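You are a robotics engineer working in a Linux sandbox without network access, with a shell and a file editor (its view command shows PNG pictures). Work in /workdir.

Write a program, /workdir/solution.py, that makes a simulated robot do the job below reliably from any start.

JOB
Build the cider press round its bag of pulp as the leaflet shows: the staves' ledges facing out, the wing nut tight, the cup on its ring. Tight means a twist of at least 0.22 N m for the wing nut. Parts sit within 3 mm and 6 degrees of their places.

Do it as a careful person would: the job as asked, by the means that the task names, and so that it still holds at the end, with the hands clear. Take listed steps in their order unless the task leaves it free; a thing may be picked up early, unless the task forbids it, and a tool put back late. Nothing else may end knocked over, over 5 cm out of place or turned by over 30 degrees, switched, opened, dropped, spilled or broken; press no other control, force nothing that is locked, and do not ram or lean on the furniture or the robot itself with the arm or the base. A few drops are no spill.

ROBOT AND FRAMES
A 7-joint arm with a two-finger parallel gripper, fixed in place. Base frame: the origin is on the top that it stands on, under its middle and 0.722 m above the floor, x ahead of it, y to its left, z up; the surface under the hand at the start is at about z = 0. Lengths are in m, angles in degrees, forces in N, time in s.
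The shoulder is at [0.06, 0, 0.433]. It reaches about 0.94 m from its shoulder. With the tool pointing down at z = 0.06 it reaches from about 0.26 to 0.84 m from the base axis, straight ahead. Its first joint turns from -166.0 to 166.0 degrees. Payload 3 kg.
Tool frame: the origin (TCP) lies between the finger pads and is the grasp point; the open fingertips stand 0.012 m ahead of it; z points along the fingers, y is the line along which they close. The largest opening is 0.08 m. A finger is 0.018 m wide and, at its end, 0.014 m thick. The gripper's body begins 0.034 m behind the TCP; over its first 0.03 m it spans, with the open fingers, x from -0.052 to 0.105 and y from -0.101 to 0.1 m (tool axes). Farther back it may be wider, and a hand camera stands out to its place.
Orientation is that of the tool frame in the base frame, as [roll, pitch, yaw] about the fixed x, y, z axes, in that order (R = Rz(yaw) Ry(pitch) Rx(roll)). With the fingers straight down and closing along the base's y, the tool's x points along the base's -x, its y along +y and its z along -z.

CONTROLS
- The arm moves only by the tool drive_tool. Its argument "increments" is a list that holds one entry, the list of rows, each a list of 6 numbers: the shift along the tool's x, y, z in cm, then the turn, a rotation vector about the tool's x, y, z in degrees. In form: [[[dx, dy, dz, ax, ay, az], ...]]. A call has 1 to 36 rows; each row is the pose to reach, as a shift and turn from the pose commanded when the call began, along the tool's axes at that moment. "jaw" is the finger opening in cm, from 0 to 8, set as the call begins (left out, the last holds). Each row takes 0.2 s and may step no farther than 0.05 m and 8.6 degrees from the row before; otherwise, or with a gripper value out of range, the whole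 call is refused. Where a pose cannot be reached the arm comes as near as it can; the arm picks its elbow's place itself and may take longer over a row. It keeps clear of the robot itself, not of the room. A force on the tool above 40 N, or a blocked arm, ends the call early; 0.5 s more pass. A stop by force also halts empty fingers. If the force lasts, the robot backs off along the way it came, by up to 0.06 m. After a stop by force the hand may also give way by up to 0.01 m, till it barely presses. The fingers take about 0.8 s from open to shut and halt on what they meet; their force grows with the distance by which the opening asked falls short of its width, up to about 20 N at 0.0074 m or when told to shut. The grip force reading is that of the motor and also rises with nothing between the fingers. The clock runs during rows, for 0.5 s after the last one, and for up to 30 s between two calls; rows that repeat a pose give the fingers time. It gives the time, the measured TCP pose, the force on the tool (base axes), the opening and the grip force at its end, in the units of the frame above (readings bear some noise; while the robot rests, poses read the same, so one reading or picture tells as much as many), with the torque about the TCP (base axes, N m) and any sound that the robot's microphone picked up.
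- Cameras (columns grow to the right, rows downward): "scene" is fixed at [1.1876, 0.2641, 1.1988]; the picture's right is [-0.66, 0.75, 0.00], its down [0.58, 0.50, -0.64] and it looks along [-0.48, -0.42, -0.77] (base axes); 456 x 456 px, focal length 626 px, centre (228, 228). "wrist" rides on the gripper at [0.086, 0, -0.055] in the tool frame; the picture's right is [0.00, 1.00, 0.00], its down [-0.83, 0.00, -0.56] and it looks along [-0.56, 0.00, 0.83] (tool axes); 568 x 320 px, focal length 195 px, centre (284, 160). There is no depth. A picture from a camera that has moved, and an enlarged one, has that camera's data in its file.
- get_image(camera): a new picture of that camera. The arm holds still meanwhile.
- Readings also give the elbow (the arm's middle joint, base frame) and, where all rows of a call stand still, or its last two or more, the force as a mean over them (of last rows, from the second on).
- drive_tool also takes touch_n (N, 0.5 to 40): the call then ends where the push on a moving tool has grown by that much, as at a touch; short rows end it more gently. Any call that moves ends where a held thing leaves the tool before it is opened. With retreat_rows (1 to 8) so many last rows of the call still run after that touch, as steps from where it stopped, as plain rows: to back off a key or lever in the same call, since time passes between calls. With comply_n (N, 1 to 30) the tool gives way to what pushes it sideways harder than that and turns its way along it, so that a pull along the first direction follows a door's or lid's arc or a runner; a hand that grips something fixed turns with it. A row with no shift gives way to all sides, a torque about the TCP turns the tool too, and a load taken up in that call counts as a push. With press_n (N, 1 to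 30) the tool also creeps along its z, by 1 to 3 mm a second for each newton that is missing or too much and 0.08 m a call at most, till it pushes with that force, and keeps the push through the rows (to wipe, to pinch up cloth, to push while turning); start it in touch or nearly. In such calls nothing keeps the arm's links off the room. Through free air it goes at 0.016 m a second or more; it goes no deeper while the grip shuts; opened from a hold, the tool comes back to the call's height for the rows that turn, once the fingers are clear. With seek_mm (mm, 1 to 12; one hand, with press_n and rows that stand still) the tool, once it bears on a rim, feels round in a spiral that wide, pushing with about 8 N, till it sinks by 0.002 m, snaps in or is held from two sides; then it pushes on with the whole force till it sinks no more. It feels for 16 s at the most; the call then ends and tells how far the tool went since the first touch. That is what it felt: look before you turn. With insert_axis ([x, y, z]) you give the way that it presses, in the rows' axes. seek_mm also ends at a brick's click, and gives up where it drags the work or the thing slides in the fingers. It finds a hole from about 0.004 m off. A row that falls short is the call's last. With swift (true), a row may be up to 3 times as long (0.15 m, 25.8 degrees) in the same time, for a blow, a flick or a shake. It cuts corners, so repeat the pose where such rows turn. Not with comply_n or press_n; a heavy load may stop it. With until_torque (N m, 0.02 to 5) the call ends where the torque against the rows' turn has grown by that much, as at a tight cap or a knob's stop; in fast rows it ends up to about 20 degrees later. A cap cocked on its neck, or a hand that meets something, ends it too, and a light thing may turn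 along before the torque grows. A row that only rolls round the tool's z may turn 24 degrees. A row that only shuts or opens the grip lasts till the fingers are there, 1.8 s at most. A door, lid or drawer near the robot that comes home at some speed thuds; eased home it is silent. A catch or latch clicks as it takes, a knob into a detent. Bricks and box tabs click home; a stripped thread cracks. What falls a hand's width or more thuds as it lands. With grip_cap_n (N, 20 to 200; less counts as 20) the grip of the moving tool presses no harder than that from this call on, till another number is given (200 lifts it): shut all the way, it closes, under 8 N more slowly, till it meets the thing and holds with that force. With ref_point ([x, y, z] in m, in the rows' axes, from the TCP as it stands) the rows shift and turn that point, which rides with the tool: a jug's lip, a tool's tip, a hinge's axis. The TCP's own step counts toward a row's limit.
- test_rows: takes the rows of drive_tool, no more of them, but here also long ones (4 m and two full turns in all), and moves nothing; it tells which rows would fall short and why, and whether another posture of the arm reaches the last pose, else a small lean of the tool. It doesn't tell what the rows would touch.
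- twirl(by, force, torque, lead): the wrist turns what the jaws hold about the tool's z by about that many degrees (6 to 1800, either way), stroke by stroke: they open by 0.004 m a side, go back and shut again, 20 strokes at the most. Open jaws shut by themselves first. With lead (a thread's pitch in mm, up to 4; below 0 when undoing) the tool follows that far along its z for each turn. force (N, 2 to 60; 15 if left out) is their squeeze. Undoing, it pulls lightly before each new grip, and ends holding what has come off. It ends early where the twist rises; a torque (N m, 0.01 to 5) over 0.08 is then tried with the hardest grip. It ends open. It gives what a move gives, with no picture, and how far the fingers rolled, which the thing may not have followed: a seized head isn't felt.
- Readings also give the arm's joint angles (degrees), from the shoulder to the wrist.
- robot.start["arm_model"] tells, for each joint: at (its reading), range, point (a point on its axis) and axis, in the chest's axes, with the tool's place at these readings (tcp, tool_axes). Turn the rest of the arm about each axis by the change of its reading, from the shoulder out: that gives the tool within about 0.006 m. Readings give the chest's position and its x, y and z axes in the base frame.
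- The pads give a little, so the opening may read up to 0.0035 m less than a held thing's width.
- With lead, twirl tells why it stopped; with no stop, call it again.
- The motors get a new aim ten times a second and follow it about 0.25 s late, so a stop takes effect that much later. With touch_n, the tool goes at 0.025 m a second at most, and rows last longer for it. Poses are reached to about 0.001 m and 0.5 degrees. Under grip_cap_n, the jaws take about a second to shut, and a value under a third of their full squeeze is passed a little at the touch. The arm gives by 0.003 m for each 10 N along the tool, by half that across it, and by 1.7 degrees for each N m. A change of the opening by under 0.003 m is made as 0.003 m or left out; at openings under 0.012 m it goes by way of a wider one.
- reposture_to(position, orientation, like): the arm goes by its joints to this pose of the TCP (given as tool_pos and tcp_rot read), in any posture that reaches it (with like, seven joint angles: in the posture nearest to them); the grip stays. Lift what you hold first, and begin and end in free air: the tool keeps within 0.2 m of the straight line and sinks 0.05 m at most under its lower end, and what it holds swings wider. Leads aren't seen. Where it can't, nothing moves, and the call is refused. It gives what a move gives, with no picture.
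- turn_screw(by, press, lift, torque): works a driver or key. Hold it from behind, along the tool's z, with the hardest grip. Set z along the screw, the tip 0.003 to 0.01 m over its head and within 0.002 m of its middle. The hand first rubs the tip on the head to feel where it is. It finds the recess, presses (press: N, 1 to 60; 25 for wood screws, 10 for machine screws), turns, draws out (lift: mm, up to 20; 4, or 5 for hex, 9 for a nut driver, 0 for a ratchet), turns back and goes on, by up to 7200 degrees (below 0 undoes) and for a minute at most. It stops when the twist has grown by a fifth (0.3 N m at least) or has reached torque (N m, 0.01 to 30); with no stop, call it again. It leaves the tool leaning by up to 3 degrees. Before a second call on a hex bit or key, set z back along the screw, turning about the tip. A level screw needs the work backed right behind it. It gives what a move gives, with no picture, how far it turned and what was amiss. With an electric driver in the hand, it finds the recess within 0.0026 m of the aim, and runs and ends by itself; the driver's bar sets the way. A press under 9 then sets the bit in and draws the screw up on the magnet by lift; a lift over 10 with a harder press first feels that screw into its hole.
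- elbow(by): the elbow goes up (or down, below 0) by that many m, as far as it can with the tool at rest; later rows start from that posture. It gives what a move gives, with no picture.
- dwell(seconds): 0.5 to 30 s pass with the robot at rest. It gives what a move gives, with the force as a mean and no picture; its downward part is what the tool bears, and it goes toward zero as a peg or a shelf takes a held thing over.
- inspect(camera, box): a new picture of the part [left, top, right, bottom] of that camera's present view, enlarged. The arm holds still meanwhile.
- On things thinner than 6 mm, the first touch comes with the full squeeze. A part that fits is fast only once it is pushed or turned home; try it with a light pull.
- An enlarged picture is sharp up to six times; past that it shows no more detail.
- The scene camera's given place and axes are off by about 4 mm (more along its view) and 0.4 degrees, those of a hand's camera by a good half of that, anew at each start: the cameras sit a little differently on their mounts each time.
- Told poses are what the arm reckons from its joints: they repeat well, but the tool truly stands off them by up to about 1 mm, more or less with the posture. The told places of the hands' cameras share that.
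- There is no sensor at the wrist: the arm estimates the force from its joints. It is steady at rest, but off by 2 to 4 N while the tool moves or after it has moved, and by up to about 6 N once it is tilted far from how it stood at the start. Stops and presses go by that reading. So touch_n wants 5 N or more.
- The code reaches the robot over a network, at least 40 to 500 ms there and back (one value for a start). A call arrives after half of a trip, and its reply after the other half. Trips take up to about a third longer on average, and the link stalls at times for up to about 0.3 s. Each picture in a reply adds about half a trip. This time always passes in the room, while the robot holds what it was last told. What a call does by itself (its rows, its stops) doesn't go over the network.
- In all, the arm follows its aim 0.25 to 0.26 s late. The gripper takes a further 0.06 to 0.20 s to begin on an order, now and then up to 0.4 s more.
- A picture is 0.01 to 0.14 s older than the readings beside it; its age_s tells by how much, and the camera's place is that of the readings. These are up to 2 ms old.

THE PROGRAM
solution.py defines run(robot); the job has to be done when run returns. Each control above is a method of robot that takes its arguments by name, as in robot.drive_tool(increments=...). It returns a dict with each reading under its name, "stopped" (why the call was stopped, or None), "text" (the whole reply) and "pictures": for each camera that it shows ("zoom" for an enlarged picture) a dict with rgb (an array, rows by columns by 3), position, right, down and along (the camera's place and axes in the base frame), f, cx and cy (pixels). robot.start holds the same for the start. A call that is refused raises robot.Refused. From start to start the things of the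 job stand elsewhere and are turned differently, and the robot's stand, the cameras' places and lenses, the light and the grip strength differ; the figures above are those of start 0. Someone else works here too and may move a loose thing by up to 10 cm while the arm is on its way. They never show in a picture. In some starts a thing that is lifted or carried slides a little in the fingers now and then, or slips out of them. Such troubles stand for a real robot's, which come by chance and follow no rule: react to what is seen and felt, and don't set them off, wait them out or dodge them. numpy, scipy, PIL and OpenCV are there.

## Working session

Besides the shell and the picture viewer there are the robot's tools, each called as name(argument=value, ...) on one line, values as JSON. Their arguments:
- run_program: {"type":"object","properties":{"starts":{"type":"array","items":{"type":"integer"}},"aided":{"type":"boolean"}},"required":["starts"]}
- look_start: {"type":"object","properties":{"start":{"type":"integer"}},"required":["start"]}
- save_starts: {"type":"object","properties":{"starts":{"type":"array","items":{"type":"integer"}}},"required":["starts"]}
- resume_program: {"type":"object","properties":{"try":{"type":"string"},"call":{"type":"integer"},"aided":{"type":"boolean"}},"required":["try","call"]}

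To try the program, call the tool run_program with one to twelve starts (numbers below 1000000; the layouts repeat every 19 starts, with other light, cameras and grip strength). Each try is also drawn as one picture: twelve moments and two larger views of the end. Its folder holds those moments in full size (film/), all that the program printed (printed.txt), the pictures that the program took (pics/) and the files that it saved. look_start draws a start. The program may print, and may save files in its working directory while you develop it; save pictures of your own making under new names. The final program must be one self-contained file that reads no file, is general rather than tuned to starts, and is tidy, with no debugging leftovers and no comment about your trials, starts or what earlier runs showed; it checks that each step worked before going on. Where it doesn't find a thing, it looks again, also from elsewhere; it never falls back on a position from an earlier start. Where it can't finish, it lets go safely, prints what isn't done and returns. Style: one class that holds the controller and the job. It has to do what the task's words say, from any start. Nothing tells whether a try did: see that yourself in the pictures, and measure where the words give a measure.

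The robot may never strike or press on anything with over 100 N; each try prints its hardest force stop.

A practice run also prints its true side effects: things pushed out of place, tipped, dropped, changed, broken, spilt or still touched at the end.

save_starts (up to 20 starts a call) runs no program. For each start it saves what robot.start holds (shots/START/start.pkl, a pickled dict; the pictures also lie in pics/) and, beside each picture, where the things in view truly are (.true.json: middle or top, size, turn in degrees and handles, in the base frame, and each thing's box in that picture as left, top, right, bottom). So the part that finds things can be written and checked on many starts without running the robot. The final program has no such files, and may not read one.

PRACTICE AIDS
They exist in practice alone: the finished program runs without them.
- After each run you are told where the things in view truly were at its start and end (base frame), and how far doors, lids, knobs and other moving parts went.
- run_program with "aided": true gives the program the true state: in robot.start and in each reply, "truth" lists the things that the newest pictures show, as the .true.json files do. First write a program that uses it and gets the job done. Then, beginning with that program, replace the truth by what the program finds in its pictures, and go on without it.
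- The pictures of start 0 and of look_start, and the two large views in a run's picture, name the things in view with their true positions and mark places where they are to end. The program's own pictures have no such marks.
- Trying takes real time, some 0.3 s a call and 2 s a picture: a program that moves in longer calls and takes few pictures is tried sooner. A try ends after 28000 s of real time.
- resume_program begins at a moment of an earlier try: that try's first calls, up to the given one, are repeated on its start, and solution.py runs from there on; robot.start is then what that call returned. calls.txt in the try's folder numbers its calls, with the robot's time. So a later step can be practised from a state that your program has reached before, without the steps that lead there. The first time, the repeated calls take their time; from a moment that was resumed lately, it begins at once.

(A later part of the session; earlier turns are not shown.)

```bash
cd /workdir && cat dev/p3_vision.py
```

```text
# ---------------------------------------------------------------- pictures and edge fitting

def leeway(across, up, tilt, yaw):
    """The twists (columns) by which a pose may be off: across and up in mm, tilt and yaw in degrees."""
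    return np.diag(np.r_[np.array([across, across, up]) * MM, np.radians([tilt, tilt, yaw])])


def leeway_in_hand(tool, origin, slide, swivel):
    """The same for a thing between the pads: it can slide along them and swivel between them."""
    axes = tool[:3, :3]
    turns = axes * np.radians([0.5, swivel, 1.0])
    return np.block([[axes * np.array([slide, 0.5, slide]) * MM, np.cross(turns.T, origin - tool[:3, 3]).T],
                     [np.zeros((3, 3)), turns]])


STEADY = leeway(0, 0, 0, 0)
JITTER = leeway(0.3, 0.3, 0.04, 0.04)


def make_view(picture, mount=None):
    """A picture with its camera; mount corrects the camera's told pose."""
    axes = Rotation.from_matrix(np.array([picture[k] for k in ("right", "down", "along")]).T)
    told = pose(picture["position"], axes.as_matrix())
    return Record(told=told, pose=told if mount is None else told @ mount, f=picture["f"],
                  centre=np.array([picture["cx"], picture["cy"]]) - 0.5,
                  size=np.array(picture["rgb"].shape[1::-1]), blockers=[],
                  image=picture["rgb"].astype(np.float32))


def project(view, points):
    local = (points - view.pose[:3, 3]) @ view.pose[:3, :3]
    return view.centre + view.f * local[..., :2] / np.maximum(local[..., 2:], 1e-3)


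def in_frame(view, points, border=3):
    pixels = project(view, points)
    return ((pixels > border) & (pixels < view.size - 1 - border)).all(-1)


def sample(view, points, image=None):
    """Picture values at a two-dimensional array of points."""
    pixels = project(view, points).astype(np.float32)
    return cv2.remap(view.image if image is None else image, pixels, None, cv2.INTER_LINEAR,
                     borderMode=cv2.BORDER_REPLICATE)


def in_sight(view, points, others):
    seen = in_frame(view, points)
    for other in [*others, *view.blockers]:
        if seen.any():
            seen[seen] = ~hidden(other.shape, other.pose, view.pose[:3, 3], points[seen])
    return seen


def showing(shape, eye):
    """Which edge pieces are outlines or creases that face the eye (given in the shape's frame)."""
    face1, face2 = (np.sum(n * (shape.mid - eye), 1) < 0 for n in (shape.n1, shape.n2))
    return (face1 != face2) | (shape.sharp & face1)


def edge_profiles(view, thing, others, reach, steps=41):
    """For each visible edge piece, how edge-like the picture is within reach across it."""
    shape, eye = thing.shape, view.pose[:3, 3]
    mid, half = carry(thing.pose, shape.mid), shape.half @ thing.pose[:3, :3].T
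    across = np.cross(half, unit(mid - eye))
    keep = showing(shape, carry(inverse(thing.pose), eye)) & (np.linalg.norm(across, axis=1) > 0.4 * MM)
    keep[keep] = in_sight(view, mid[keep], [thing, *others])
    if not keep.any():
        return None
    mid, half, length = mid[keep], half[keep], 2 * np.linalg.norm(across[keep], axis=1)
    across = unit(across[keep])
    pixel = np.median((mid - eye) @ view.pose[:3, 2]) / view.f
    offsets = np.linspace(-reach, reach, steps)
    step = offsets[1] - offsets[0]
    image = cv2.GaussianBlur(view.image, None, 0.6 * step / pixel) if step > pixel else view.image
    lines = mid[:, None] + offsets[:, None] * across[:, None]
    strip = np.mean([sample(view, lines + s * half[:, None], image) for s in np.linspace(-0.8, 0.8, 5)], 0)
    width = max(0.7 * pixel / step, 0.8)
    level = gaussian_filter1d(strip, 6 * width, axis=1, mode="nearest")
    level = 0.5 * level + 0.5 * level.mean(2, keepdims=True) + 12
    slope = np.linalg.norm(gaussian_filter1d(strip, width, axis=1, order=1, mode="nearest") / level, axis=2) * width
    return Record(view=view, index=np.flatnonzero(keep), mid=mid, across=across, pixel=pixel, slope=slope,
                  strength=slope / (slope + 0.03), reach=reach, step=step, weight=np.minimum(length / (6 * MM), 1))


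def edge_peaks(edges, most=4):
    """Offsets and strengths of the strongest edges found across each piece."""
    before, at, after = edges.slope[:, :-2], edges.slope[:, 1:-1], edges.slope[:, 2:]
    peak = (at >= before) & (at > after)
    fraction = 0.5 * (before - after) / np.minimum(before - 2 * at + after, -1e-9)
    offset = (np.arange(1, at.shape[1] + 1) + fraction * peak) * edges.step - edges.reach
    strength = edges.strength[:, 1:-1] * peak
    best = np.argsort(-strength, axis=1)[:, :most]
    return np.take_along_axis(offset, best, 1), np.take_along_axis(strength, best, 1)


def lever(edges, origin):
    """How a twist about the origin moves each edge piece across itself."""
    return np.c_[edges.across, np.cross(edges.mid - origin, edges.across)]


def search_pose(thing, views, others, spread, rng):
    """Moves the thing, within about its spread, to where its edges agree best."""
    corners = thing.shape.corners @ thing.pose[:3, :3].T
    swept = np.linalg.norm(spread[:3].T + np.cross(spread[3:].T, corners[:, None]), axis=2).max()
    found = [e for e in (edge_profiles(v, thing, others, np.clip(2.6 * swept, 3 * MM, 25 * MM), 61) for v in views) if e]
    if not found:
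        return
    levers = np.concatenate([lever(e, thing.pose[:3, 3]) for e in found]) @ spread / found[0].step
    merit = np.concatenate([(e.strength - gaussian_filter1d(e.strength, max(8, 3 * e.pixel / e.step), axis=1))
                            * e.weight[:, None] for e in found])
    merit[:, [0, -1]] = 0
    chosen = rng.permutation(len(merit))[:400]
    levers, merit, rows = levers[chosen], merit[chosen], np.arange(len(chosen))
    tries = np.r_[np.zeros((1, 6)), rng.normal(size=(2000, 6))]
    for blur in (2.5, 1.8, 1.2, 0.8, 0.6):
        columns = np.clip(np.rint(tries @ levers.T + 30), 0, 60).astype(int)
        score = gaussian_filter1d(merit, blur, axis=1)[rows, columns].mean(1)
        best = tries[np.argsort(0.001 * np.sum(tries ** 2, 1) - score)[:20]]
        tries = np.r_[best, np.repeat(best, 30, 0) + rng.normal(size=(600, 6)) * blur / 12]
    thing.pose = twisted(thing.pose, spread @ best[0])


def settle_poses(things, spreads, views, others, reach, mount_spread=STEADY, view_spread=STEADY):
    """Least-squares fit of the things' edges to the nearest ones in the pictures.

    Each thing may move by about its spread. The camera's common error (which is returned) and
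    each picture's own are fitted too, as far as their spreads allow.
    """
    found, blocks = [], []
    for (i, thing), (k, view) in product(enumerate(things), enumerate(views)):
        e = edge_profiles(view, thing, [t for t in [*things, *others] if t is not thing], reach)
        if e:
            own = -lever(e, view.pose[:3, 3]) @ np.kron(np.eye(2), view.pose[:3, :3])
            blocks.append(np.c_[own, np.kron(np.eye(len(things))[i], lever(e, thing.pose[:3, 3])),
                                np.kron(np.eye(len(views))[k], own)])
            found.append(e)
    if not found:
        return np.zeros(6)
    scale = block_diag(mount_spread, *spreads, *[view_spread] * len(views))
    levers = np.concatenate(blocks) @ scale
    offsets, strengths = (np.concatenate(p) for p in zip(*map(edge_peaks, found)))
    noise = np.concatenate([np.full(len(e.mid), 0.15 * MM + 0.3 * e.pixel) for e in found])
    weight = np.concatenate([e.weight for e in found]) / (2 * noise) ** 2
    rows, x = np.arange(len(levers)), np.zeros(len(scale))
    for share in (0.5, 0.4, 0.3, 0.2, 0.15, 0.1):
        width = np.maximum(share * reach, 1.5 * noise)[:, None]
        likely = strengths ** 2 * np.exp(-0.5 * ((offsets - (levers @ x)[:, None]) / width) ** 2)
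        best = likely.argmax(1)
        weighted = levers.T * weight * likely[rows, best]
        x = np.linalg.solve(weighted @ levers + np.eye(len(x)), weighted @ offsets[rows, best])
    twists = (scale @ x).reshape(-1, 6)
    for thing, twist in zip(things, twists[1:]):
        thing.pose = twisted(thing.pose, twist)
    return twists[0]


def edge_support(thing, views, others):
    """How well (0 to 1) the pictures bear out all of the thing's visible edges, and their count."""
    hits, seen = np.zeros((2, len(thing.shape.mid)))
    for view in views:
        pixel = np.linalg.norm(thing.pose[:3, 3] - view.pose[:3, 3]) / view.f
        e = edge_profiles(view, thing, others, 2 * MM + 2 * pixel, 21)
        if e:
            offset, strength = edge_peaks(e)
            clear = np.minimum(2 * strength / (3 - 2 * strength), 1) ** 2
            hits[e.index] += e.weight * (clear * np.exp(-0.5 * (offset / (0.5 * MM + 0.5 * e.pixel)) ** 2)).max(1)
            seen[e.index] += e.weight
    return (np.maximum(hits / (seen + 1e-9), 0.02) ** 0.2 @ seen / (seen.sum() + 1)) ** 5, seen.sum()


def refit(thing, views, others, spread, rng):
    """Fits the thing to the pictures that show it and notes how well they bear it out."""
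    middle = carry(thing.pose, thing.shape.centre)
    views = sorted((v for v in views if in_frame(v, middle, -20)),
                   key=lambda v: np.linalg.norm(v.pose[:3, 3] - middle) / v.f)[:7]
    others = [t for t in others if t is not thing]
    pixel = np.mean([np.linalg.norm(v.pose[:3, 3] - middle) / v.f for v in views] or [0])
    if np.abs(spread[:3]).max() > 1.6 * MM:
        search_pose(thing, views, others, spread, rng)
    for reach in (2 * MM + 1.5 * pixel, 1 * MM + pixel):
        settle_poses([thing], [spread], views, others, reach, view_spread=JITTER)
    thing.support, thing.evidence = edge_support(thing, views, others)
    return thing
```

```bash
cd /workdir && cat dev/p4_shapes.py dev/p4b_grips.py
```

```text
# ---------------------------------------------------------------- the things, drawn in mm

def around(solids, count):
    return [carry(turn(Z, 360 * k / count), solid) for k in range(count) for solid in solids]


def stand_shape():
    socket = [box(68, 71, -20, 20, 65, 83), box(50.7, 53.4, -16.7, 16.7, 65, 83),
              box(53.4, 68, 16.7, 20, 65, 83), box(53.4, 68, -20, -16.7, 65, 83)]
    spout = [box(80, 106, -12.1, 12.1, 61.5, 65), box(84, 106, 9.2, 12.1, 65, 73), box(84, 106, -12.1, -9.2, 65, 73)]
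    return make_shape([box(-95, 150, -88, 88, 0, 15.8), lathe((86.2, 58), (86.2, 65), sides=48),
                       *tube(82.1, 86.2, 65, 76.2, 48, skip=1), *spout, *around(socket, 8)],
                      [lathe((62, 15), (62, 58)), lathe((46, 65), (50, 80), (50, 139), (45, 147)),
                       lathe((6, 147), (6, 219), (4, 222), sides=12)])


def mat_shape():
    """The green mat with the rack and the leaflet that stand on it."""
    ribs = [box(162 + 66 * k, 203 + 66 * k, y - 3.3, y + 3.3, 9, 25) for k in range(4) for y in (136, 157.4, 204, 225.4)]
    leaflet = [(x, y, z) for x in (-410, 11) for y, z in ((-62, 13), (-218, 285), (-221, 283), (-65, 9))]
    shape = make_shape([box(-469, 469, -259, 259, 0, 9), *ribs, np.array(leaflet)],
                       [np.array([(x, y, z) for x in (-410, 11) for y, z in ((-70, 9), (-259, 9), (-215, 270))])],
                       piece=12, grain=7)
    shape.skin = shape.skin[shape.skin[:, 2] > 0.011]
    return shape


def stave_shape():
    tongue = [(x, y, z) for y in (-15.9, 15.9)
              for x, z in ((-6.5, 83), (1.7, 83), (1.7, 101), (-0.8, 105), (-5.2, 105), (-6.5, 103.5))]
    return make_shape([box(-6.5, 6.5, -15.9, 15.9, 0, 83), np.array(tongue)], grain=3)


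def nut_shape():
    wing = [carry(shift(z=16.5) @ turn(Y, 90), lathe((5.6, 14), (5.6, 48), sides=16)),
            carry(shift(54, 0, 16.5), lathe((4.2, -9), (9, -4), (9, 4), (4.2, 9), sides=16))]
    return make_shape([lathe((15, 0), (15, 26)), *around(wing, 2)],
                      circles=[(0, 26, 6.3, 1), (0, 0, 6.3, -1)], piece=5)


SHAPES = {
    "mat": mat_shape(),
    "stand": stand_shape(),
    "stave": stave_shape(),
    "hoop": make_shape([*tube(65.3, 68.5, 0, 16, 48), *around([box(68.5, 90, -7, 7, 0, 16)], 2)]),
    "half plate": make_shape([lathe((51.2, 0), (51.2, 11), sides=20, start=-82.2, end=82.2),
                              box(19, 33, -35.5, 35.5, 11, 28)]),
    "block": make_shape([box(-43, 43, -10, 10, 0, 20)]),
    "disc": make_shape([lathe((28, 0), (28, 12))], circles=[(0, 12, 6.9, 1), (0, 0, 6.9, -1)]),
    "wing nut": nut_shape(),
    "cup": make_shape([lathe((24.2, 0), (24.5, 33.5)), lathe((26.3, 33.5), (26.3, 36))], circles=[(0, 36, 22.6, 1)]),
    "pedestal": make_shape([], [box(-200, 147, -122, 222, 58, 100), lathe((100, 0), (100, 58)),
                                carry(shift(-165, 180), lathe((45, 100), (35, 1200), sides=12))], grain=8),
}


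MAT_SIZE = np.array([0.938, 0.518])
MAT_HEIGHT = 0.009


def make_thing(name, at):
    return Record(name=name, shape=SHAPES[name], pose=at)


def fingers(opening):
    inner = opening / 2
    return around([box(-9, 9, inner, inner + 14, -7, 12),
                   np.r_[box(-9, 9, inner + 2, inner + 14, -7, -7), box(-10.5, 10.5, inner + 2, inner + 27, -35, -24)]], 2)


@lru_cache(maxsize=None)
def finger_shape(opening):
    """What the fingers hide from the hand's camera, with some margin."""
    return make_shape([], [(solid[:, None] + box(-1.5, 1.5, -0.5, 0.5, -1.5, 1.5)).reshape(-1, 3)
                           for solid in fingers(opening)], grain=25)


@lru_cache(maxsize=None)
def hand_shape(opening, sweep=0):
    """The hand in the tool frame, its fingers that many mm apart, with the room that it sweeps in backing off."""
    body = np.r_[box(-18, 18, -96, 96, -33, -33), box(-21, 21, -105, 105, -45, -45), box(-32, 32, -105, 105, -112, -100)]
    camera = np.array([(92 + x, y, -63 + z) for y in (-16, 16) for x, z in ((20, -3), (3, 20), (-20, 3), (-3, -20))])
    bracket = np.r_[box(20, 20, -9, 9, -100, -86), box(85, 85, -9, 9, -74, -58)]
    solids = [*fingers(opening), body, box(-53, -30, -18, 18, -82, -41), camera, bracket, box(-46, 46, -96, 46, -155, -108)]
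    return make_shape([], [np.r_[solid, solid - sweep * Z] for solid in solids], grain=200)


# Balls that cover the hand on its way: centre in the tool frame (mm), radius (mm).
HAND_BALLS = np.array([*[(0, y, -2, 24) for y in (-40, -14, 14, 40)],
                       *[(0, y, z, 36) for y in (-80, -40, 0, 40, 80) for z in (-52, -92)],
                       (-38, 0, -62, 30), (92, 0, -63, 25), (55, 0, -80, 22), (0, -55, -130, 52)]) * MM
CAMERA = shift(0.0856, 0, -0.0537) @ turn(Y, -34.2) @ turn(Z, 90)
SIGHT = pose(CAMERA[:3, 3]) @ turn(Y, -19)
ROLLS = np.arange(-204.0, 116.0, 6.0)
WRIST_SIZE = np.array([568, 320])


# ---------------------------------------------------------------- grips and places, in mm

PAD_POINTS = np.array([(x, 0, z) for x in np.arange(-7.5, 8) for z in np.arange(-6, 11.5)])
ALL_ROUND, FROM_ABOVE = range(-180, 180, 10), range(-60, 61, 10)


def pinches(frame, width, faces, xs, zs, tilts, final=lambda x, z, tilt, roll: False, cost=0.0):
    """Grips that close along the frame's y on faces (x0, x1, z0, z1), with the TCP at each x and z.

    The hand leans by the tilt toward the frame's x. Only final grips may put a part in its place.
    """
    grips, faces = [], np.array(faces)[:, None]
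    frame = pose(frame[:3, 3] * MM, frame[:3, :3])
    for tilt, roll in product(tilts, (0, 180)):
        axes = turn(Y, tilt) @ turn(X, 180) @ turn(Z, roll)
        for x, z in product(xs, zs):
            pad = (carry(axes, PAD_POINTS) + (x, 0, z))[:, [0, 2]]
            contact = pad[((pad >= faces[..., [0, 2]]) & (pad < faces[..., [1, 3]])).all(2).any(0)]
            firmness = np.linalg.norm(contact.std(0)) if len(contact) > 7 else 0
            if firmness > 2.8 and len(contact) > 8 * min(np.ptp(faces[0, 0, :2]), 7):
                grips.append(Record(pose=frame @ shift(x * MM, 0, z * MM) @ axes, width=width * MM,
                                    contact=carry(frame, MM * np.insert(contact.mean(0), 1, 0)),
                                    final=final(x, z, tilt, roll), cost=cost + (7 / firmness) ** 2))
    return grips


def round_pinches(width, height, zs, yaws, final):
    return [grip for yaw in yaws for grip in pinches(turn(Z, yaw), width, [(-0.5, 0.5, 0, height)], [0], zs, FROM_ABOVE, final)]


@lru_cache(maxsize=None)
def grips_for(name):
    """All grips on a part, the firmest and best balanced first."""
    def upto(most):
        return lambda x, z, tilt, roll: abs(tilt) <= most

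    if name == "stave":
        side, back = [(-6.5, 6.5, 0, 83), (-6.5, 1.7, 83, 103)], [(-15.9, 15.9, 0, 83)]
        grips = [*pinches(np.eye(4), 31.8, side, (-2, 1.5, 4, 6), (95, 99), range(-50, 51, 10),
                          lambda x, z, tilt, roll: 0 <= tilt <= 30 and not roll),
                 *pinches(np.eye(4), 31.8, side, (-9.5, -7, 0, 7, 9.5), (72, 50, 25), ALL_ROUND),
                 *pinches(shift(-2.4) @ turn(Z, 90), 8.2, [(-15.9, 15.9, 83, 101)], (-8, 0, 8), (97, 101), ALL_ROUND),
                 *pinches(turn(Z, 90), 13, back, (-10, 0, 10), (70, 50, 25), ALL_ROUND)]
    elif name == "hoop":
        grips = [*[grip for yaw in (0, 180) for grip in
                   pinches(turn(Z, yaw), 14, [(68.5, 90, 0, 16)], (80, 83), (14, 17), FROM_ABOVE, upto(30))],
                 *[grip for yaw in (30, 60, 90, 120, 150) for side in (0, 180) for grip in
                   pinches(turn(Z, yaw + side) @ shift(66.9) @ turn(Z, 90), 3.2, [(-9, 9, 0, 16)], [0], (14, 17), (-20, 0, 20))]]
    elif name == "half plate":
        grips = [*pinches(shift(26) @ turn(Z, 90), 14, [(-35.5, 35.5, 11, 28)], (-28, -22, -16, 0, 16, 22, 28),
                          (25, 28, 31, 34), FROM_ABOVE, upto(60)),
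                 *pinches(shift(26), 71, [(-7, 7, 11, 28)], [0], (25, 28), FROM_ABOVE)]
    elif name == "block":
        grips = pinches(np.eye(4), 20, [(-43, 43, 0, 20)], (-34, -26, -20, 0, 20, 26, 34), (15, 18, 21), FROM_ABOVE, upto(50))
    elif name == "disc":
        grips = round_pinches(56, 12, (8.5, 11, 13.5), range(0, 180, 20), upto(20))
    elif name == "cup":
        grips = round_pinches(50, 36, (26, 31), range(0, 180, 20), upto(60))
    else:
        grips = [*round_pinches(30, 26, (16, 20), [0], upto(0)), *round_pinches(30, 26, (16, 20), (-25, 25), upto(-1))]
    middle = SHAPES[name].core.mean(0)
    for grip in grips:
        grip.cost += np.linalg.norm(grip.contact - middle) / 0.05
        grip.clear = None
    return sorted(grips, key=lambda grip: grip.cost)


def clears_part(name, grip):
    """Whether the hand can come into that grip without meeting the part itself."""
    if grip.clear is None:
        skin = carry(inverse(grip.pose), SHAPES[name].skin)
        grip.clear = depth_in(hand_shape(round(grip.width / MM) + 5, 60), skin).min() > 0.8 * MM
    return grip.clear


def seat(name, yaw, place, way, symmetry):
    """Where a part belongs in the stand's frame, and the way there as offsets from that place."""
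    def at(offset):
        return turn(Z, yaw) @ pose(np.add(place, offset) * MM)

    return Record(name=name, pose=at(0), way=[at(offset) for offset in way],
                  twins=[turn(Z, a) for a in range(0, 360, symmetry)])


LEAFLET = [
    *[seat("stave", yaw, (60.7, 0, 65), [(3, 0, 112), (0, 0, 23), (0, 0, 0)], 360)
      for yaw in (0, 90, 180, 270, 45, 135, 225, 315)],
    seat("hoop", 0, (0, 0, 148), [(0, 0, 90), (0, 0, 28), (0, 0, 0)], 180),
    *[seat("half plate", yaw, (0.8, 0, 147), [(4, 0, 60), (0.4, 0, 29), (0, 0, 0)], 360) for yaw in (0, 180)],
    *[seat("block", yaw, (0, 18.8, 175), [(0, 4, 50), (0, 0, 7), (0, 0, 0)], 180) for yaw in (0, 180)],
    seat("disc", 0, (0, 0, 195), [(0, 0, 60), (0, 0, 32), (0, 0, 0)], 20),
    seat("wing nut", 0, (0, 0, 220), [(0, 0, 40), (0, 0, 7), (0, 0, 0)], 30),
    seat("cup", 0, (117, 0, 15.8), [(45, 0, 70), (32, 0, 4), (0, 0, 4), (0, 0, 0)], 20),
]


def site(at, ways=None, seat=None, stations=None):
    """A pose at which a part lies or is to lie, with what is known of how the hand can serve it there."""
    return Record(pose=at, ways=ways, seat=seat, stations={} if stations is None else stations)


def squared(at):
    """The attitude, turned by the least that brings one of its axes upright."""
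    up = at[:3, np.abs(at[2, :3]).argmax()]
    return pose(axes=Rotation.align_vectors([Z * np.sign(up[2])], [up])[0].as_matrix() @ at[:3, :3])
```

```bash
cd /workdir && cat dev/p5_find.py
```

```text
# ---------------------------------------------------------------- finding things

CELL = 0.0025
PAD = 64
LEVEL = MAT_HEIGHT / 2
UPRIGHT, FLAT, ON_EDGE = np.eye(4), turn(Y, -90), turn(X, 90)

# For each part: how many there are, and its rests as (attitude, span and step of its turn).
PARTS = {
    "stand": (1, [(UPRIGHT, 360, 4)]),
    "hoop": (1, [(UPRIGHT, 180, 5)]),
    "half plate": (2, [(UPRIGHT, 360, 6)]),
    "wing nut": (1, [(UPRIGHT, 180, 5)]),
    "cup": (1, [(UPRIGHT, 1, 1)]),
    "disc": (1, [(UPRIGHT, 1, 1)]),
    "block": (2, [(UPRIGHT, 180, 6)]),
    "stave": (8, [(UPRIGHT, 360, 15), (FLAT, 180, 5), (ON_EDGE, 180, 5)]),
}


def is_green(rgb):
    red, green, blue = np.moveaxis(rgb + 8, -1, 0)
    return (green > 0.91 * red) & (green > 1.16 * blue)


def lattice(frame, half_x, half_y, cell):
    """Points of a level grid round the frame's origin."""
    xs, ys = np.meshgrid(np.arange(-half_x, half_x, cell), np.arange(-half_y, half_y, cell))
    return carry(frame, np.stack([xs, ys, 0 * xs], -1))


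def ground(mat, points, border=0.0):
    """Height of the table or the mat under the points."""
    return MAT_HEIGHT * (np.abs(carry(inverse(mat.pose), points)[..., :2]) < MAT_SIZE / 2 + border).all(-1)


def guess_mat(views):
    """The level pose at which the mat covers most of the green in the pictures."""
    best = (-np.inf, None)
    for yaw in np.arange(0, 180, 1.5):
        cells = lattice(shift(0.3, 0, MAT_HEIGHT) @ turn(Z, yaw), 1.0, 1.0, 0.01)
        if yaw == 0:
            seen = np.array([in_frame(v, cells) for v in views])
            green = np.sum([is_green(sample(v, cells)) for v in views] * seen, 0) / (seen.sum(0) + 0.5)
            green, corner = np.maximum(green - 0.3, -0.05).astype(np.float32), cells[0, 0, :2]
        turned = cv2.remap(green, ((cells[..., :2] - corner) / 0.01).astype(np.float32), None, cv2.INTER_LINEAR)
        cover = cv2.blur(turned, tuple(np.rint(MAT_SIZE / 0.01).astype(int)), borderType=cv2.BORDER_CONSTANT)
        if cover.max() > best[0]:
            best = (cover.max(), pose(cells.reshape(-1, 3)[cover.argmax()] * (X + Y)) @ turn(Z, yaw))
    return best[1]


def edge_field(views, cells, height):
    """The edges on which the pictures agree in a level plane: two parts for level ones, one for upright ones."""
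    rows, columns = cells.shape[:2]
    plane = np.c_[cells[0, 1] - cells[0, 0], cells[1, 0] - cells[0, 0], cells[0, 0] + height * Z]
    total, count = np.zeros((rows, columns, 3), np.float32), np.ones((rows, columns, 1), np.float32)
    for view in views:
        lens = np.array([[view.f, 0, view.centre[0]], [0, view.f, view.centre[1]], [0, 0, 1]])
        warp = lens @ view.pose[:3, :3].T @ (plane - np.outer(view.pose[:3, 3], Z))
        flat, seen = (cv2.warpPerspective(image, warp, (columns, rows), flags=cv2.INTER_LINEAR | cv2.WARP_INVERSE_MAP)
                      for image in (cv2.GaussianBlur(view.image, None, 0.7), np.ones(view.size[::-1], np.uint8)))
        seen = cv2.erode(seen, np.ones((5, 5)))
        x, y, w, h = cv2.boundingRect(seen)
        if w:
            part = np.s_[y:y + h, x:x + w]
            level = 8 * (cv2.blur(flat[part], (7, 7)) + 20)
            gx, gy = (cv2.Sobel(flat[part], -1, *order) / level for order in ((1, 0), (0, 1)))
            a, b = (cv2.transform(g, np.ones((1, 3))) for g in (gy * gy - gx * gx, -2 * gx * gy))
            size = np.sqrt(cv2.magnitude(a, b)) + 1e-6
            under = np.float32((view.pose[:3, 3] - cells[0, 0]) @ plane[:, :2] / CELL ** 2)
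            u, v = np.arange(x, x + w, dtype="f") - under[0], np.arange(y, y + h, dtype="f")[:, None] - under[1]
            upright = (a * (u * u - v * v) + b * 2 * u * v) / (u * u + v * v + 100)
            total[part] += cv2.merge([a, b, upright]) * (seen[part] / (size * (size + 0.06)))[..., None]
            count[part] += seen[part][..., None]
    return (total / count).astype(np.float16)


def resting(shape, attitude):
    """The pose in which the shape, so turned, rests on z = 0 with its middle over the origin."""
    corners = carry(attitude, shape.corners)
    return shift(*-(corners.min(0) + corners.max(0))[:2] / 2, -corners[:, 2].min()) @ attitude


def outline(shape, rest):
    """Edge pieces of a resting shape that show from above: place, direction and weight."""
    mid, along = carry(rest, shape.mid), unit(shape.half @ rest[:3, :3].T)
    eyes = [0.45 * Z + 0.2 * heading(a) for a in range(20, 380, 45)]
    share = np.mean([showing(shape, carry(inverse(rest), eye)) & ~hidden(shape, rest, eye, mid) for eye in eyes], 0)
    keep = np.random.default_rng(0).permutation(np.flatnonzero(share > 0.3))[:90]
    weight = share * np.linalg.norm(shape.half, axis=1) * (1 - 0.3 * np.abs(along[:, 2]))
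    return mid[keep], along[keep], weight[keep] / weight[keep].sum()


def propose(name, rests, planes, cells, most):
    """Poses at which the part's outline agrees best with the edge planes, the best first."""
    shape, proposals = SHAPES[name], []
    across = bearing(cells[0, 1] - cells[0, 0])
    rows, columns = cells.shape[:2]
    for attitude, span, step in rests:
        rest = resting(shape, attitude)
        mid, along, weight = outline(shape, rest)
        best, best_yaw = np.zeros((rows, columns), np.float32), np.zeros((rows, columns))
        for yaw in range(0, span, step):
            offsets = np.rint(carry(turn(Z, yaw), mid) / [CELL, CELL, LEVEL]).astype(int) + [PAD, PAD, 0]
            sectors = np.where(np.abs(along[:, 2]) > 0.7, 12, np.rint((bearing(along.T) + yaw) / 15) % 12).astype(int)
            score = np.zeros((rows, columns), np.float32)
            for (x, y, level), sector, w in zip(offsets, sectors, weight.astype(np.float32)):
                score += w * planes(level, sector)[y:y + rows, x:x + columns]
            best_yaw[score > best] = yaw
            best = np.maximum(best, score)
        peaks = np.argwhere((best == cv2.dilate(best, np.ones((9, 9)))) & (best > 0))
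        peaks = peaks[np.argsort(-best[tuple(peaks.T)])[:most]]
        for r, c in peaks:
            proposals.append(((best[r, c] - best[tuple(peaks[-1])]) / 255,
                              pose(cells[r, c]) @ turn(Z, across + best_yaw[r, c]) @ rest))
    return sorted(proposals, key=lambda proposal: -proposal[0])


def edge_planes(views, cells, mat):
    """A function that gives the edge strengths at a level over the ground, in one of 12 directions or upright."""
    on_mat = ground(mat, cells)[..., None] > 0
    field = lru_cache(maxsize=None)(lambda level: edge_field(views, cells, level * LEVEL))

    @lru_cache(maxsize=None)
    def planes(level, sector):
        edges = np.where(on_mat, field(level + 2), field(level)) @ np.float32(heading(30 * sector) if sector < 12 else Z)
        return np.pad((255 * np.clip(edges, 0, 1) ** 0.7).astype(np.uint8), PAD)

    return planes


def overlap(a, b):
    """Whether two things would take up the same room."""
    for one, other in ((a, b), (b, a)):
        points = carry(inverse(other.pose) @ one.pose, one.shape.core)
        points = points[((points > other.shape.low) & (points < other.shape.high)).all(1) & (other.name != "mat" or points[:, 2] > 0.012)]
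        if np.sum(depth_in(other.shape, points).min(1, initial=0.0) < -MM) > 0.04 * min(len(a.shape.core), len(b.shape.core)):
            return True
    return False


def on_brink(thing, mat):
    """Whether the thing lies over the mat's edge or the rack, where it may be tilted."""
    corners = carry(thing.pose, thing.shape.corners)
    rack = (np.abs(carry(inverse(mat.pose), corners)[:, :2] - (0.28, 0.18)) < (0.13, 0.06)).all(1)
    return rack.any() or ground(mat, corners, 0.003).max() > ground(mat, corners, -0.003).min()


def likenesses(thing):
    """The thing, and the ways round that a stave can be mistaken for."""
    if thing.name != "stave":
        return [thing]
    flips = [Z] if abs(thing.pose[2, 2]) > 0.7 else [X, Y, Z]
    middle = pose(thing.shape.centre)
    return [thing, *[make_thing("stave", thing.pose @ middle @ turn(axis, 180) @ inverse(middle)) for axis in flips]]


def examine(guess, views, known, mat, rng):
    """The best fit of a part that was proposed at about that pose."""
    spreads = [leeway(2.5, 0.7, 0.3, 5), leeway(4, 5, 7, 6)][:1 + on_brink(guess, mat)]
    best = max((refit(make_thing(guess.name, guess.pose), views, known, spread, rng) for spread in spreads),
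               key=lambda t: t.support)
    if best.support < 0.3 or best.name != "stave":
        return best
    return max((refit(t, views, known, leeway(1.5, 1, 1.5, 3), rng) for t in likenesses(best)), key=lambda t: t.support)


def find_parts(wanted, views, cells, known, mat, rng):
    """Finds, over the cells, as many as it can of the wanted parts (name: count and rests)."""
    planes, found = edge_planes(views, cells, mat), []
    for name, (count, rests) in wanted.items():
        taken, fits = [*known, *found], []
        for score, at in propose(name, rests, planes, cells, 30):
            thing = make_thing(name, shift(z=ground(mat, carry(at, SHAPES[name].centre))) @ at)
            enough = len(best_apart(fits, count, SURE)) == count
            if len(fits) > 2 * count + 5 or (enough and score < fits[-1].score - 0.03):
                break
            if not any(overlap(thing, t) for t in taken):
                fits.append(examine(thing, views, taken, mat, rng))
                fits[-1].score = fits[-2].score if enough else score
        chosen = best_apart([t for t in fits if not any(overlap(t, other) for other in taken)], count, LIKELY)
        log(name, [round(t.support, 2) for t in chosen], [(round(t.support, 2), any(overlap(t,c) for c in chosen)) for t in fits if not any(t is c for c in chosen)])
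        found += chosen
    return found


def best_apart(fits, count, least):
    """The best borne out of the fits, no two of them in one place."""
    chosen = []
    for thing in sorted(fits, key=lambda t: -t.support):
        if len(chosen) < count and thing.support > least and not any(overlap(thing, t) for t in chosen):
            chosen.append(thing)
    return chosen

SURE, LIKELY = 0.6, 0.42
```

```bash
cd /workdir && cat dev/p6_control.py dev/p7_plan.py dev/t_plan.py dev/t_find.py solution.py
```

```text
# ---------------------------------------------------------------- the controller and the job

class CiderPress:
    """Drives the robot through the leaflet's steps."""

    def __init__(self, robot):
        self.robot = robot
        self.random = np.random.default_rng(0)
        self.limits = np.array(robot.start["arm_model"]["range"]).T
        self.mount = np.eye(4)
        self.things = [make_thing("pedestal", np.eye(4))]
        self.mat = None
        self.held = None
        self.grip = None
        self.opening = robot.start["width"]
        self.note(robot.start)
        self.aim = self.tool

    # ------------------------------------------------------------ moving

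    def note(self, reply):
        self.tool = pose(reply["tool_pos"], Rotation.from_euler("xyz", reply["tcp_rot"], degrees=True).as_matrix())
        self.joints = np.array(reply["joint angles"])
        self.force, self.torque = np.array(reply["ft_force"]), np.array(reply["ft_torque"])
        self.width = reply["width"]
        self.stopped = reply["stopped"]
        self.reply = reply

    def rows(self, poses):
        twists = [twist_between(np.eye(4), inverse(self.aim) @ p) for p in poses]
        return [[np.r_[100 * t[:3], np.degrees(t[3:])].round(4).tolist() for t in twists]]

    def move(self, *targets, stride=0.025, swing=7.0, rest=0, **options):
        """Moves the tool in straight lines; False if it was stopped or fell short."""
        poses = [self.aim]
        for target in targets:
            start = poses[-1]
            distance, degrees = gap(start, target)
            count = int(max(distance / stride, degrees / swing)) + 1
            poses += [twisted(start, twist_between(start, target) * (k + 1) / count) for k in range(count)]
        poses = poses[1:] + poses[-1:] * rest
        while poses:
            part, poses = poses[:36], poses[36:]
            self.note(self.robot.drive_tool(increments=self.rows(part), **options))
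            distance, degrees = gap(self.tool, part[-1])
            if self.stopped or distance > 0.008 or degrees > 4:
                self.aim = self.tool
                return False
            self.aim = part[-1]
        return True

    def jaws(self, opening, **options):
        self.opening = min(opening, 0.08)
        self.move(self.aim, jaw=round(100 * self.opening, 3), **options)

    def travel(self, joints):
        """Takes the arm to that posture through free air."""
        clutter = self.clutter()
        route = self.route(self.joints, joints, clutter)
        if route is None:
            raise RuntimeError("no free way for the arm")
        for posture in route:
            self.swing_to(posture)

    def swing_to(self, joints, splits=2):
        target = link_poses(joints)[7]
        angles = Rotation.from_matrix(target[:3, :3]).as_euler("xyz", degrees=True)
        try:
            self.note(self.robot.reposture_to(position=target[:3, 3].tolist(), orientation=angles.tolist(),
                                              like=joints.tolist()))
        except self.robot.Refused as refusal:
            log("refused", self.joints, joints, refusal)
            if not splits:
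                raise RuntimeError(f"the arm refused a posture: {refusal}") from refusal
            self.swing_to((self.joints + joints) / 2, splits - 1)
            self.swing_to(joints, splits - 1)
            return
        arrived = not self.stopped and gap(self.tool, target)[0] < 0.01
        self.aim = target if arrived else self.tool
        if not arrived:
            raise RuntimeError(f"the arm was stopped on its way: {self.stopped}")

    # ------------------------------------------------------------ room for the arm and the hand

    def others(self, *skipped):
        return [t for t in self.things if t is not self.held and not any(t is s for s in skipped)]

    def clutter(self, *skipped):
        return cKDTree(np.concatenate([carry(t.pose, t.shape.skin) for t in self.others(*skipped)]))

    def floor(self, points):
        """Height up to which the room under the points counts as taken."""
        return ground(self.mat, points, 0.004) if self.mat else np.full(points.shape[:-1], 0.29)

    def room(self, centres, sizes, clutter):
        """The least free space round a set of balls (..., ball, 3)."""
        above = centres[..., 2] - self.floor(centres)
        return (np.minimum(clutter.query(centres, distance_upper_bound=0.15)[0], above) - sizes).min(-1)

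    def arm_room(self, joints, clutter):
        """Free space round the arm's links, and between the hand and the arm."""
        frames = link_poses(joints)
        balls = arm_balls(frames)
        hand = np.einsum("nij,kj->nki", frames[:, 7, :3, :3], HAND_BALLS[:, :3]) + frames[:, None, 7, :3, 3]
        outer = np.concatenate([balls[:, 7:], hand], 1)
        sizes = np.r_[BALL_SIZE[7:], HAND_BALLS[:, 3]]
        column = np.clip(outer[..., 2:], 0.1, SHOULDER[2]) * Z + SHOULDER * (X + Y)
        girth = np.interp(outer[..., 2], (0.12, 0.2, 0.27, 0.34), (0.09, 0.07, 0.07, 0.115))
        to_column = (np.linalg.norm(outer - column, axis=2) - girth - sizes).min(1)
        to_arm = np.linalg.norm(hand[:, :, None] - balls[:, None, :9], axis=3) - BALL_SIZE[:9] - HAND_BALLS[:, 3:]
        return np.minimum.reduce([self.room(balls, BALL_SIZE, clutter), to_column, to_arm.min((1, 2)) + 0.02])

    def air(self, tools, clutter, load=None):
        """Free space round the hand, and what it carries, at tool poses on its way."""
        balls = HAND_BALLS
        if load is not None:
            points = thinned(carry(load.grip, load.shape.skin), 0.02)
            balls = np.r_[balls, np.c_[points, np.full(len(points), 0.01)]]
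        centres = np.einsum("nij,kj->nki", tools[:, :3, :3], balls[:, :3]) + tools[:, None, :3, 3]
        return self.room(centres, balls[:, 3], clutter)

    def load(self):
        return self.held and Record(shape=self.held.shape, grip=self.grip)

    def hand_room(self, tool, opening, points, sweep=0):
        """Free space round the hand's true shape, up to 0.02 m. The fingertips may go near the ground."""
        hand = hand_shape(round(opening / MM), sweep)
        corners = carry(tool, hand.corners)
        height = corners[:, 2] - self.floor(corners)
        least = min(0.02, np.where(hand.corners[:, 2] > 0, 8 * (height - 0.7 * MM), height).min())
        if least < 0:
            return least
        local = carry(inverse(tool), points)
        local = local[((local > hand.low - least) & (local < hand.high + least)).all(1)]
        return min(least, depth_in(hand, local).min(initial=1.0))

    def strain(self, joints):
        """How awkward postures are: near the joints' ends, stretched, or with the elbow aside."""
        spare = np.minimum(joints - self.limits[0], self.limits[1] - joints)
        return (np.sum(np.maximum(1 - spare / 25, 0) ** 2, -1) + np.maximum(1 - joints[..., 3] / 55, 0) ** 2 * 3
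                + (np.maximum(joints[..., 3] - 152, 0) / 8) ** 2 + (joints[..., 2] / 110) ** 2 + (joints[..., 4] / 200) ** 2)

    def postures(self, *tools):
        """The rows of postures that take the tool through those poses, the easiest first."""
        joints = np.stack([solve_arm(tool, ROLLS).reshape(-1, 7) for tool in tools], 1)
        valid = ((joints > self.limits[0] + 4) & (joints < self.limits[1] - 4)).all((1, 2)) & (joints[..., 3] > 36).all(1)
        joints = joints[valid & (np.abs(np.diff(joints, axis=1)) < 50).all((1, 2))]
        return joints[np.argsort(self.strain(joints).max(1))]

    def way_is_free(self, start, end, clutter):
        joints = np.linspace(start, end, int(np.abs(end - start).max() / 2.5) + 3)
        tools = link_poses(joints)[:, 7]
        places = tools[:, :3, 3]
        if places[:, 2].min() < places[[0, -1], 2].min() - 0.035:
            return False
        if np.linalg.norm(places - np.linspace(places[0], places[-1], len(places)), axis=1).max() > 0.16:
            return False
        free = np.minimum(self.air(tools, clutter, self.load()), self.arm_room(joints, clutter) + 0.012)
        gone = np.linalg.norm(places[:, None] - places[[0, -1]], axis=2)
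        return bool((free >= np.minimum(0.022, (free[[0, -1]] - 0.004 + 0.1 * gone).min(1))).all())

    def route(self, start, end, clutter):
        """Postures to go through: none but the last if that way is free, else raised ones."""
        if self.way_is_free(start, end, clutter):
            return [end]
        for attempt in range(400):
            shares = ([0.5], [0.1, 0.9], [0.3, 0.7], [0.05, 0.5, 0.95])[attempt % 4]
            between = start + np.outer(shares, end - start)
            easy = np.array([0, -10, 0, 105, 0, 75, 0])
            between += (easy - between) * [0, 1, 0, 1, 0, 0.6, 0] * self.random.uniform(0, min(1, 0.3 + attempt / 40))
            between += self.random.normal(size=between.shape) * min(25, attempt / 8)
            chain = [start, *np.clip(between, self.limits[0] + 5, self.limits[1] - 5), end]
            if all(self.way_is_free(a, b, clutter) for a, b in zip(chain, chain[1:])):
                return chain[1:]
        return None

    # ------------------------------------------------------------ looking

    def snap(self, points=None, margin=0.01):
        """A picture by the hand's camera, enlarged to the points, or to all above the fingers."""
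        box_ = np.array([93, 0, 475, 215])
        if points is not None:
            camera = Record(pose=self.tool @ CAMERA @ self.mount, f=self.robot.start["pictures"]["wrist"]["f"],
                            centre=WRIST_SIZE / 2)
            pixels = project(camera, points)
            pad = margin * camera.f / np.linalg.norm(points - camera.pose[:3, 3], axis=1).min()
            low, high = np.clip([pixels.min(0) - pad, pixels.max(0) + pad], 0, WRIST_SIZE)
            half = WRIST_SIZE * np.clip(((high - low) / WRIST_SIZE).max(), 1 / 6, 1) / 2
            middle = np.clip((low + high) / 2, half, WRIST_SIZE - half)
            box_ = np.r_[middle - half, middle + half]
        picture = self.robot.inspect(camera="wrist", box=np.round(box_).astype(int).tolist())["pictures"]["zoom"]
        view = make_view(picture, self.mount)
        view.tool = view.told @ inverse(CAMERA)
        view.blockers = [Record(shape=finger_shape(round(self.width / MM)), pose=view.tool)]
        return view

    def face(self, point, eyes, merit=None):
        """Takes the camera to the best of the eyes that it can reach, looking at the point."""
        clutter, options = self.clutter(), []
        for k, eye in enumerate(eyes):
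            along = unit(point - eye)
            side = unit(np.cross(along, [0.6, 0.8, 0.01]))
            frame = pose(eye, np.c_[side, np.cross(along, side), along])
            tools = np.array([frame @ turn(Z, roll) @ inverse(SIGHT) for roll in range(0, 360, 30)])
            for tool in tools[self.air(tools, clutter, self.load()) > 0.02]:
                joints = self.postures(tool)[:12, 0]
                if len(joints):
                    cost = self.strain(joints) + np.abs(joints - self.joints).max(1) / 70
                    options.append((cost.min() - (0 if merit is None else merit[k]), joints[cost.argmin()]))
        for _, joints in sorted(options, key=lambda option: option[0])[:40]:
            if self.arm_room(joints[None], clutter)[0] > 0.02 and self.route(self.joints, joints, clutter):
                try:
                    self.travel(joints)
                    return True
                except RuntimeError:
                    pass
        return False

    def survey_spots(self):
        """Points of the table to look at: those on or near the mat as the scene camera shows it."""
        spots = np.array([(x, y, 0) for x in np.arange(-0.3, 0.95, 0.2) for y in np.arange(-0.9, 0.95, 0.2)])
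        reach = np.linalg.norm(spots[:, :2] - SHOULDER[:2], axis=1)
        spots = spots[(reach > 0.13) & (reach < 0.9)]
        scene = make_view(self.robot.start["pictures"]["scene"])
        cells = np.stack([*np.meshgrid(np.arange(-0.5, 1.2, 0.01), np.arange(-1.2, 1.2, 0.01)), np.zeros((240, 170))], -1)
        green = is_green(sample(scene, cells)) & in_frame(scene, cells) & (np.linalg.norm(cells, axis=2) < 1.1)
        green = cv2.morphologyEx(green.astype(np.uint8), cv2.MORPH_OPEN, np.ones((5, 5)))
        if green.sum() > 1000:
            spots = spots[cKDTree(cells[green > 0]).query(spots)[0] < 0.19]
        return list(spots)

    def survey(self, spots):
        views, spots = [], list(spots)
        while spots:
            here = (self.tool @ CAMERA)[:3, 3]
            spot = spots.pop(int(np.argmin([np.linalg.norm((s - here)[:2]) + 0.3 * np.radians(bearing(s - SHOULDER))
                                            for s in spots])))
            outward = unit((spot - SHOULDER) * (X + Y))
            aside = np.array([0, -0.1, 0.1, -0.2, 0.2, 0.3])
            if self.face(spot, [spot + 0.45 * Z + a * outward for a in aside], -6 * np.abs(aside)):
                views.append(self.snap())
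        return views

    # ------------------------------------------------------------ choosing grips

    def station(self, name, ways, grip, clutter, seated):
        """How the hand can serve a part at the end of one of its ways: come or go open, go or come loaded."""
        tool = ways[0][-1] @ grip.pose
        if tool[2, 2] > -0.45 or not clears_part(name, grip) or not len(self.postures(tool)):
            return None
        points = clutter.data[clutter.query_ball_point(tool[:3, 3] - 0.07 * tool[:3, 2], 0.25)]
        least, options = (1.3 if seated else 2.5) * MM, []
        for play in (0.002, 0.004) if seated else (0.0035, 0.006, 0.01):
            opening = min(grip.width + 2 * play, 0.08)
            room = self.hand_room(tool, opening, points, 70)
            if room < least:
                break
            options.append((0.006 / room + (0.002 if seated else 0.006) / play, opening, room))
        if not options:
            return None
        cost, opening, room = min(options)
        for rank, way in enumerate(ways):
            parts = [twisted(a, twist_between(a, b) * share) for a, b in zip(way, way[1:]) for share in (0, 0.4, 0.7, 0.9)]
            if any(self.hand_room(at @ grip.pose, grip.width, points) < least for at in parts):
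                continue
            if not seated and not self.lifts_clear(name, parts, way[-1], clutter):
                continue
            for back in (0.1, 0.06):
                hover = tool @ shift(z=-back)
                for joints in self.postures(hover, tool, *[at @ grip.pose for at in way[-2::-1]])[:24:3]:
                    if self.arm_room(joints, clutter).min() > 0.01 and self.air(hover[None], clutter)[0] > 0:
                        cost += self.strain(joints).max() + 2 * (1 + tool[2, 2]) + 0.3 * rank + 5 * (0.1 - back)
                        return Record(way=way, opening=opening, room=room, back=back, joints=joints, cost=cost)
        return None

    def lifts_clear(self, name, poses, rest, clutter):
        skin = thinned(SHAPES[name].skin, 0.008)
        gaps = [clutter.query(carry(at, skin), distance_upper_bound=0.01)[0].min() for at in [*poses, rest]]
        return min(gaps) >= min(gaps[-1] - MM, 0.004)

    def ways_to(self, at, grip):
        """Ways by which a loose part can come down to that pose, or be lifted from it."""
        back = -(at @ grip.pose)[:3, 2] * (X + Y)
        raised = [[shift(z=height) @ at, at] for height in (0.13, 0.07)]
        return raised + [[pose(0.1 * back + 0.09 * Z) @ at, pose(0.05 * back + 0.012 * Z) @ at, shift(z=0.008) @ at, at]]

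    def best_move(self, name, start, goals, clutter):
        """The best grip and ways to take a part from its start to one of the goals."""
        best, tried = None, 0
        for grip in grips_for(name):
            if best and (tried > 40 or grip.cost + 2 > best.cost):
                break
            if goals[0].seat and not grip.final:
                continue
            pick = self.served(name, start, grip, clutter)
            tried += bool(pick and best)
            for goal in goals if pick else ():
                if best and grip.cost + pick.cost + 0.9 > best.cost:
                    break
                drop = self.served(name, goal, grip, clutter)
                if drop and (not best or grip.cost + pick.cost + drop.cost < best.cost):
                    best = Record(grip=grip, pick=pick, drop=drop, goal=goal, cost=grip.cost + pick.cost + drop.cost)
        return best

    def served(self, name, site, grip, clutter):
        key = (site.pose @ grip.pose).round(4).tobytes()
        if key not in site.stations:
            site.stations[key] = self.station(name, site.ways or self.ways_to(site.pose, grip), grip, clutter, bool(site.seat))
        return site.stations[key]

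    def free_spot(self, thing, clutter):
        """A level, handy place with room all round, to set a part down and grip it anew."""
        spots = lattice(self.mat.pose @ shift(0, 0.07), 0.45, 0.3, 0.02).reshape(-1, 3)
        border = 0.07 if thing.name == "hoop" else 0.045
        spots = spots[ground(self.mat, spots, border) == ground(self.mat, spots, -border)]
        spots[:, 2] = ground(self.mat, spots)
        room = np.minimum(cKDTree(clutter.data[:, :2]).query(spots[:, :2])[0], 0.16)
        reach = np.linalg.norm((spots - SHOULDER)[:, :2], axis=1)
        return spots[np.argmax(room - 3 * (reach - 0.48) ** 2 + self.random.normal(0, 0.003, len(spots)))]

    def plan(self, thing, seat):
        """The next move for a part: to its seat, or first to a spot where it can be gripped better."""
        name, clutter = thing.name, self.clutter(thing)
        start, stations = site(thing.pose), {}
        seats = [site(self.stand.pose @ seat.pose @ twin, [[self.stand.pose @ at @ twin for at in seat.way]], seat, stations)
                 for twin in seat.twins]
        direct = self.best_move(name, start, seats, clutter)
        if direct and direct.pick.cost < 5:
            return direct
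        spot = pose(self.free_spot(thing, clutter))
        yaws = range(0, 360, 30 if len(seat.twins) < 15 else 360)
        upright = [site(spot @ turn(Z, yaw) @ resting(thing.shape, UPRIGHT)) for yaw in yaws]
        if len(yaws) == 1:
            upright = [site(upright[0].pose @ twin, stations=upright[0].stations) for twin in seat.twins]
        move = self.onward(name, start, upright, seats, clutter)
        if direct and (not move or direct.pick.cost < move.pick.cost + 2):
            return direct
        if not move and thing.pose[2, 2] < 0.7:
            level = resting(thing.shape, squared(thing.pose))
            move = self.onward(name, start, [site(spot @ turn(Z, yaw) @ level) for yaw in range(0, 360, 30)], upright, clutter)
        return move

    def onward(self, name, start, stages, goals, clutter):
        """The best move to one of the stages from which there is a move on to the goals."""
        while stages:
            move = self.best_move(name, start, stages, clutter)
            after = move and self.best_move(name, move.goal, goals, clutter)
            if not move or (after and after.pick.cost < 4):
                return move
            stages = [stage for stage in stages if stage is not move.goal]
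        return None
import sys; sys.path.insert(0,'/workdir/dev')
from devlib import *
G=load(*ALL); globals().update(G)
V='-v' in sys.argv
def tilt(T): return angle(T[:3,2],-Z)
for s in [int(a) for a in sys.argv[1:] if a!='-v']:
    st=pickle.load(open(f'shots/{s}/start.pkl','rb')); c=CiderPress(Record(start=st))
    F=[make_thing(*x) for x in pickle.load(open('data/found%d.pk'%s,'rb'))]
    c.things+=F; c.mat=F[-1]; c.stand=F[0]; loose=F[1:-1]; t0=time.time(); out=[]
    for seat in LEAFLET:
        cand=sorted([t for t in loose if t.name==seat.name],key=lambda t:np.linalg.norm((t.pose-c.stand.pose)[:2,3]))
        txt=''
        for k in range(4):
            t1=time.time(); m=None
            for th in cand:
                m=c.plan(th,seat)
                if m: break
            if not m: txt+='FAIL %s'%cand[0].pose[:3,3].round(2); th=cand[0]; th.pose=c.stand.pose@seat.pose; break
            d='%.0f/%.0f c%.1f+%.1f+%.1f r%.0f/%.1f'%(tilt(th.pose@m.grip.pose),tilt(m.goal.pose@m.grip.pose),m.grip.cost,m.pick.cost,m.drop.cost,m.pick.room*1e3,m.drop.room*1e3)
            if V: print(seat.name,'seat' if m.goal.seat else 'STAGE',d,'tcp',(m.grip.pose[:3,3]*1e3).round(),'open',m.pick.opening,m.drop.opening,m.pick.joints[1].round(),m.drop.joints[1].round(),'%.1fs'%(time.time()-t1))
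            th.pose=m.goal.pose; cand=[th]; txt+=('>' if not m.goal.seat else '.')+('(%.0f)'%m.pick.cost if m.pick.cost>5 else '')
            if m.goal.seat: break
        loose=[t for t in loose if t is not th]; out.append(seat.name[:2]+txt)
    print(s,'%.0fs'%(time.time()-t0),*out,flush=True)
import sys; sys.path.insert(0,'/workdir/dev')
from devlib import *
G=load('p1_geom','dbg','p2_arm','p3_vision','p4_shapes','p5_find','p6_control'); globals().update(G)
np.set_printoptions(suppress=True,precision=2,linewidth=150,legacy='1.25')
for s in map(int,sys.argv[1:]):
    V,W,tr,mat=matsurvey(G,s); t0=time.time(); rng=np.random.default_rng(0)
    cells=lattice(mat.pose@shift(0,.12),.66,.38,CELL)
    F=find_parts(PARTS,V,cells,[mat,make_thing('pedestal',np.eye(4))],mat,rng)
    bad=[]; errs=[]
    for t in tr:
        c=[f for f in F if f.name==t['name']]
        d=[np.linalg.norm(carry(f.pose,f.shape.centre)-t['centre']) for f in c]
        if not d or min(d)>.006: bad.append((t['name'],t['centre'],t['tilt'],min(d or [9]))); continue
        f=c[int(np.argmin(d))]; errs.append(min(d))
        if t['name']=='stave' and t['tilt']<20:
            e=(bearing(f.pose[:3,0])-t['yaw']+180)%360-180
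            errs.append(0); print('%.0f'%e,end=' ')
    print('\n==',s,round(time.time()-t0,1),'s',len(F),'max err %.1f'%(1000*max(errs)),bad)
    pickle.dump([(f.name,f.pose) for f in F]+[('mat',mat.pose)],open('data/found%d.pk'%s,'wb'))
import sys,os
sys.path.insert(0,'/workdir/dev')
from devlib import *
G=load('p1_geom','dbg','p2_arm','p3_vision','p4_shapes','p5_find','p6_control'); globals().update(G)
def pack(v): return dict(told=v.told,f=v.f,centre=v.centre,size=v.size,image=v.image.astype(np.uint8))
def run(robot):
    c=CiderPress(robot); t=time.time()
    c.move(shift(z=max(0,0.38-c.tool[2,3]))@c.aim)
    spots=c.survey_spots(); V=c.survey(spots); print(len(spots),len(V),time.time()-t,c.reply['time'])
    tr=robot.start['truth']
    st=[x for x in tr if x['name']=='press stand'][0]
    S=pose([*st['centre'][:2],st['centre'][2]-.111])@turn(Z,st['yaw'])@shift(-.0275)
    W=[]
    pts=carry(S,lathe((88,60),(88,80))*MM); P=S[:3,3]+0.07*Z
    for az in (0,90,180,270):
        eyes=[P+heading(az+a)*r+Z*h for a in (0,-25,25) for r,h in((.2,.33),(.15,.36))]
        if c.face(P,eyes,[0,-.3,-.3,-.6,-.3,-.6]): W.append(c.snap(pts))
    pickle.dump(([pack(v) for v in V],[pack(v) for v in W],tr),open('survey.pk','wb'))
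    print(len(W),time.time()-t,c.reply['time'])
```

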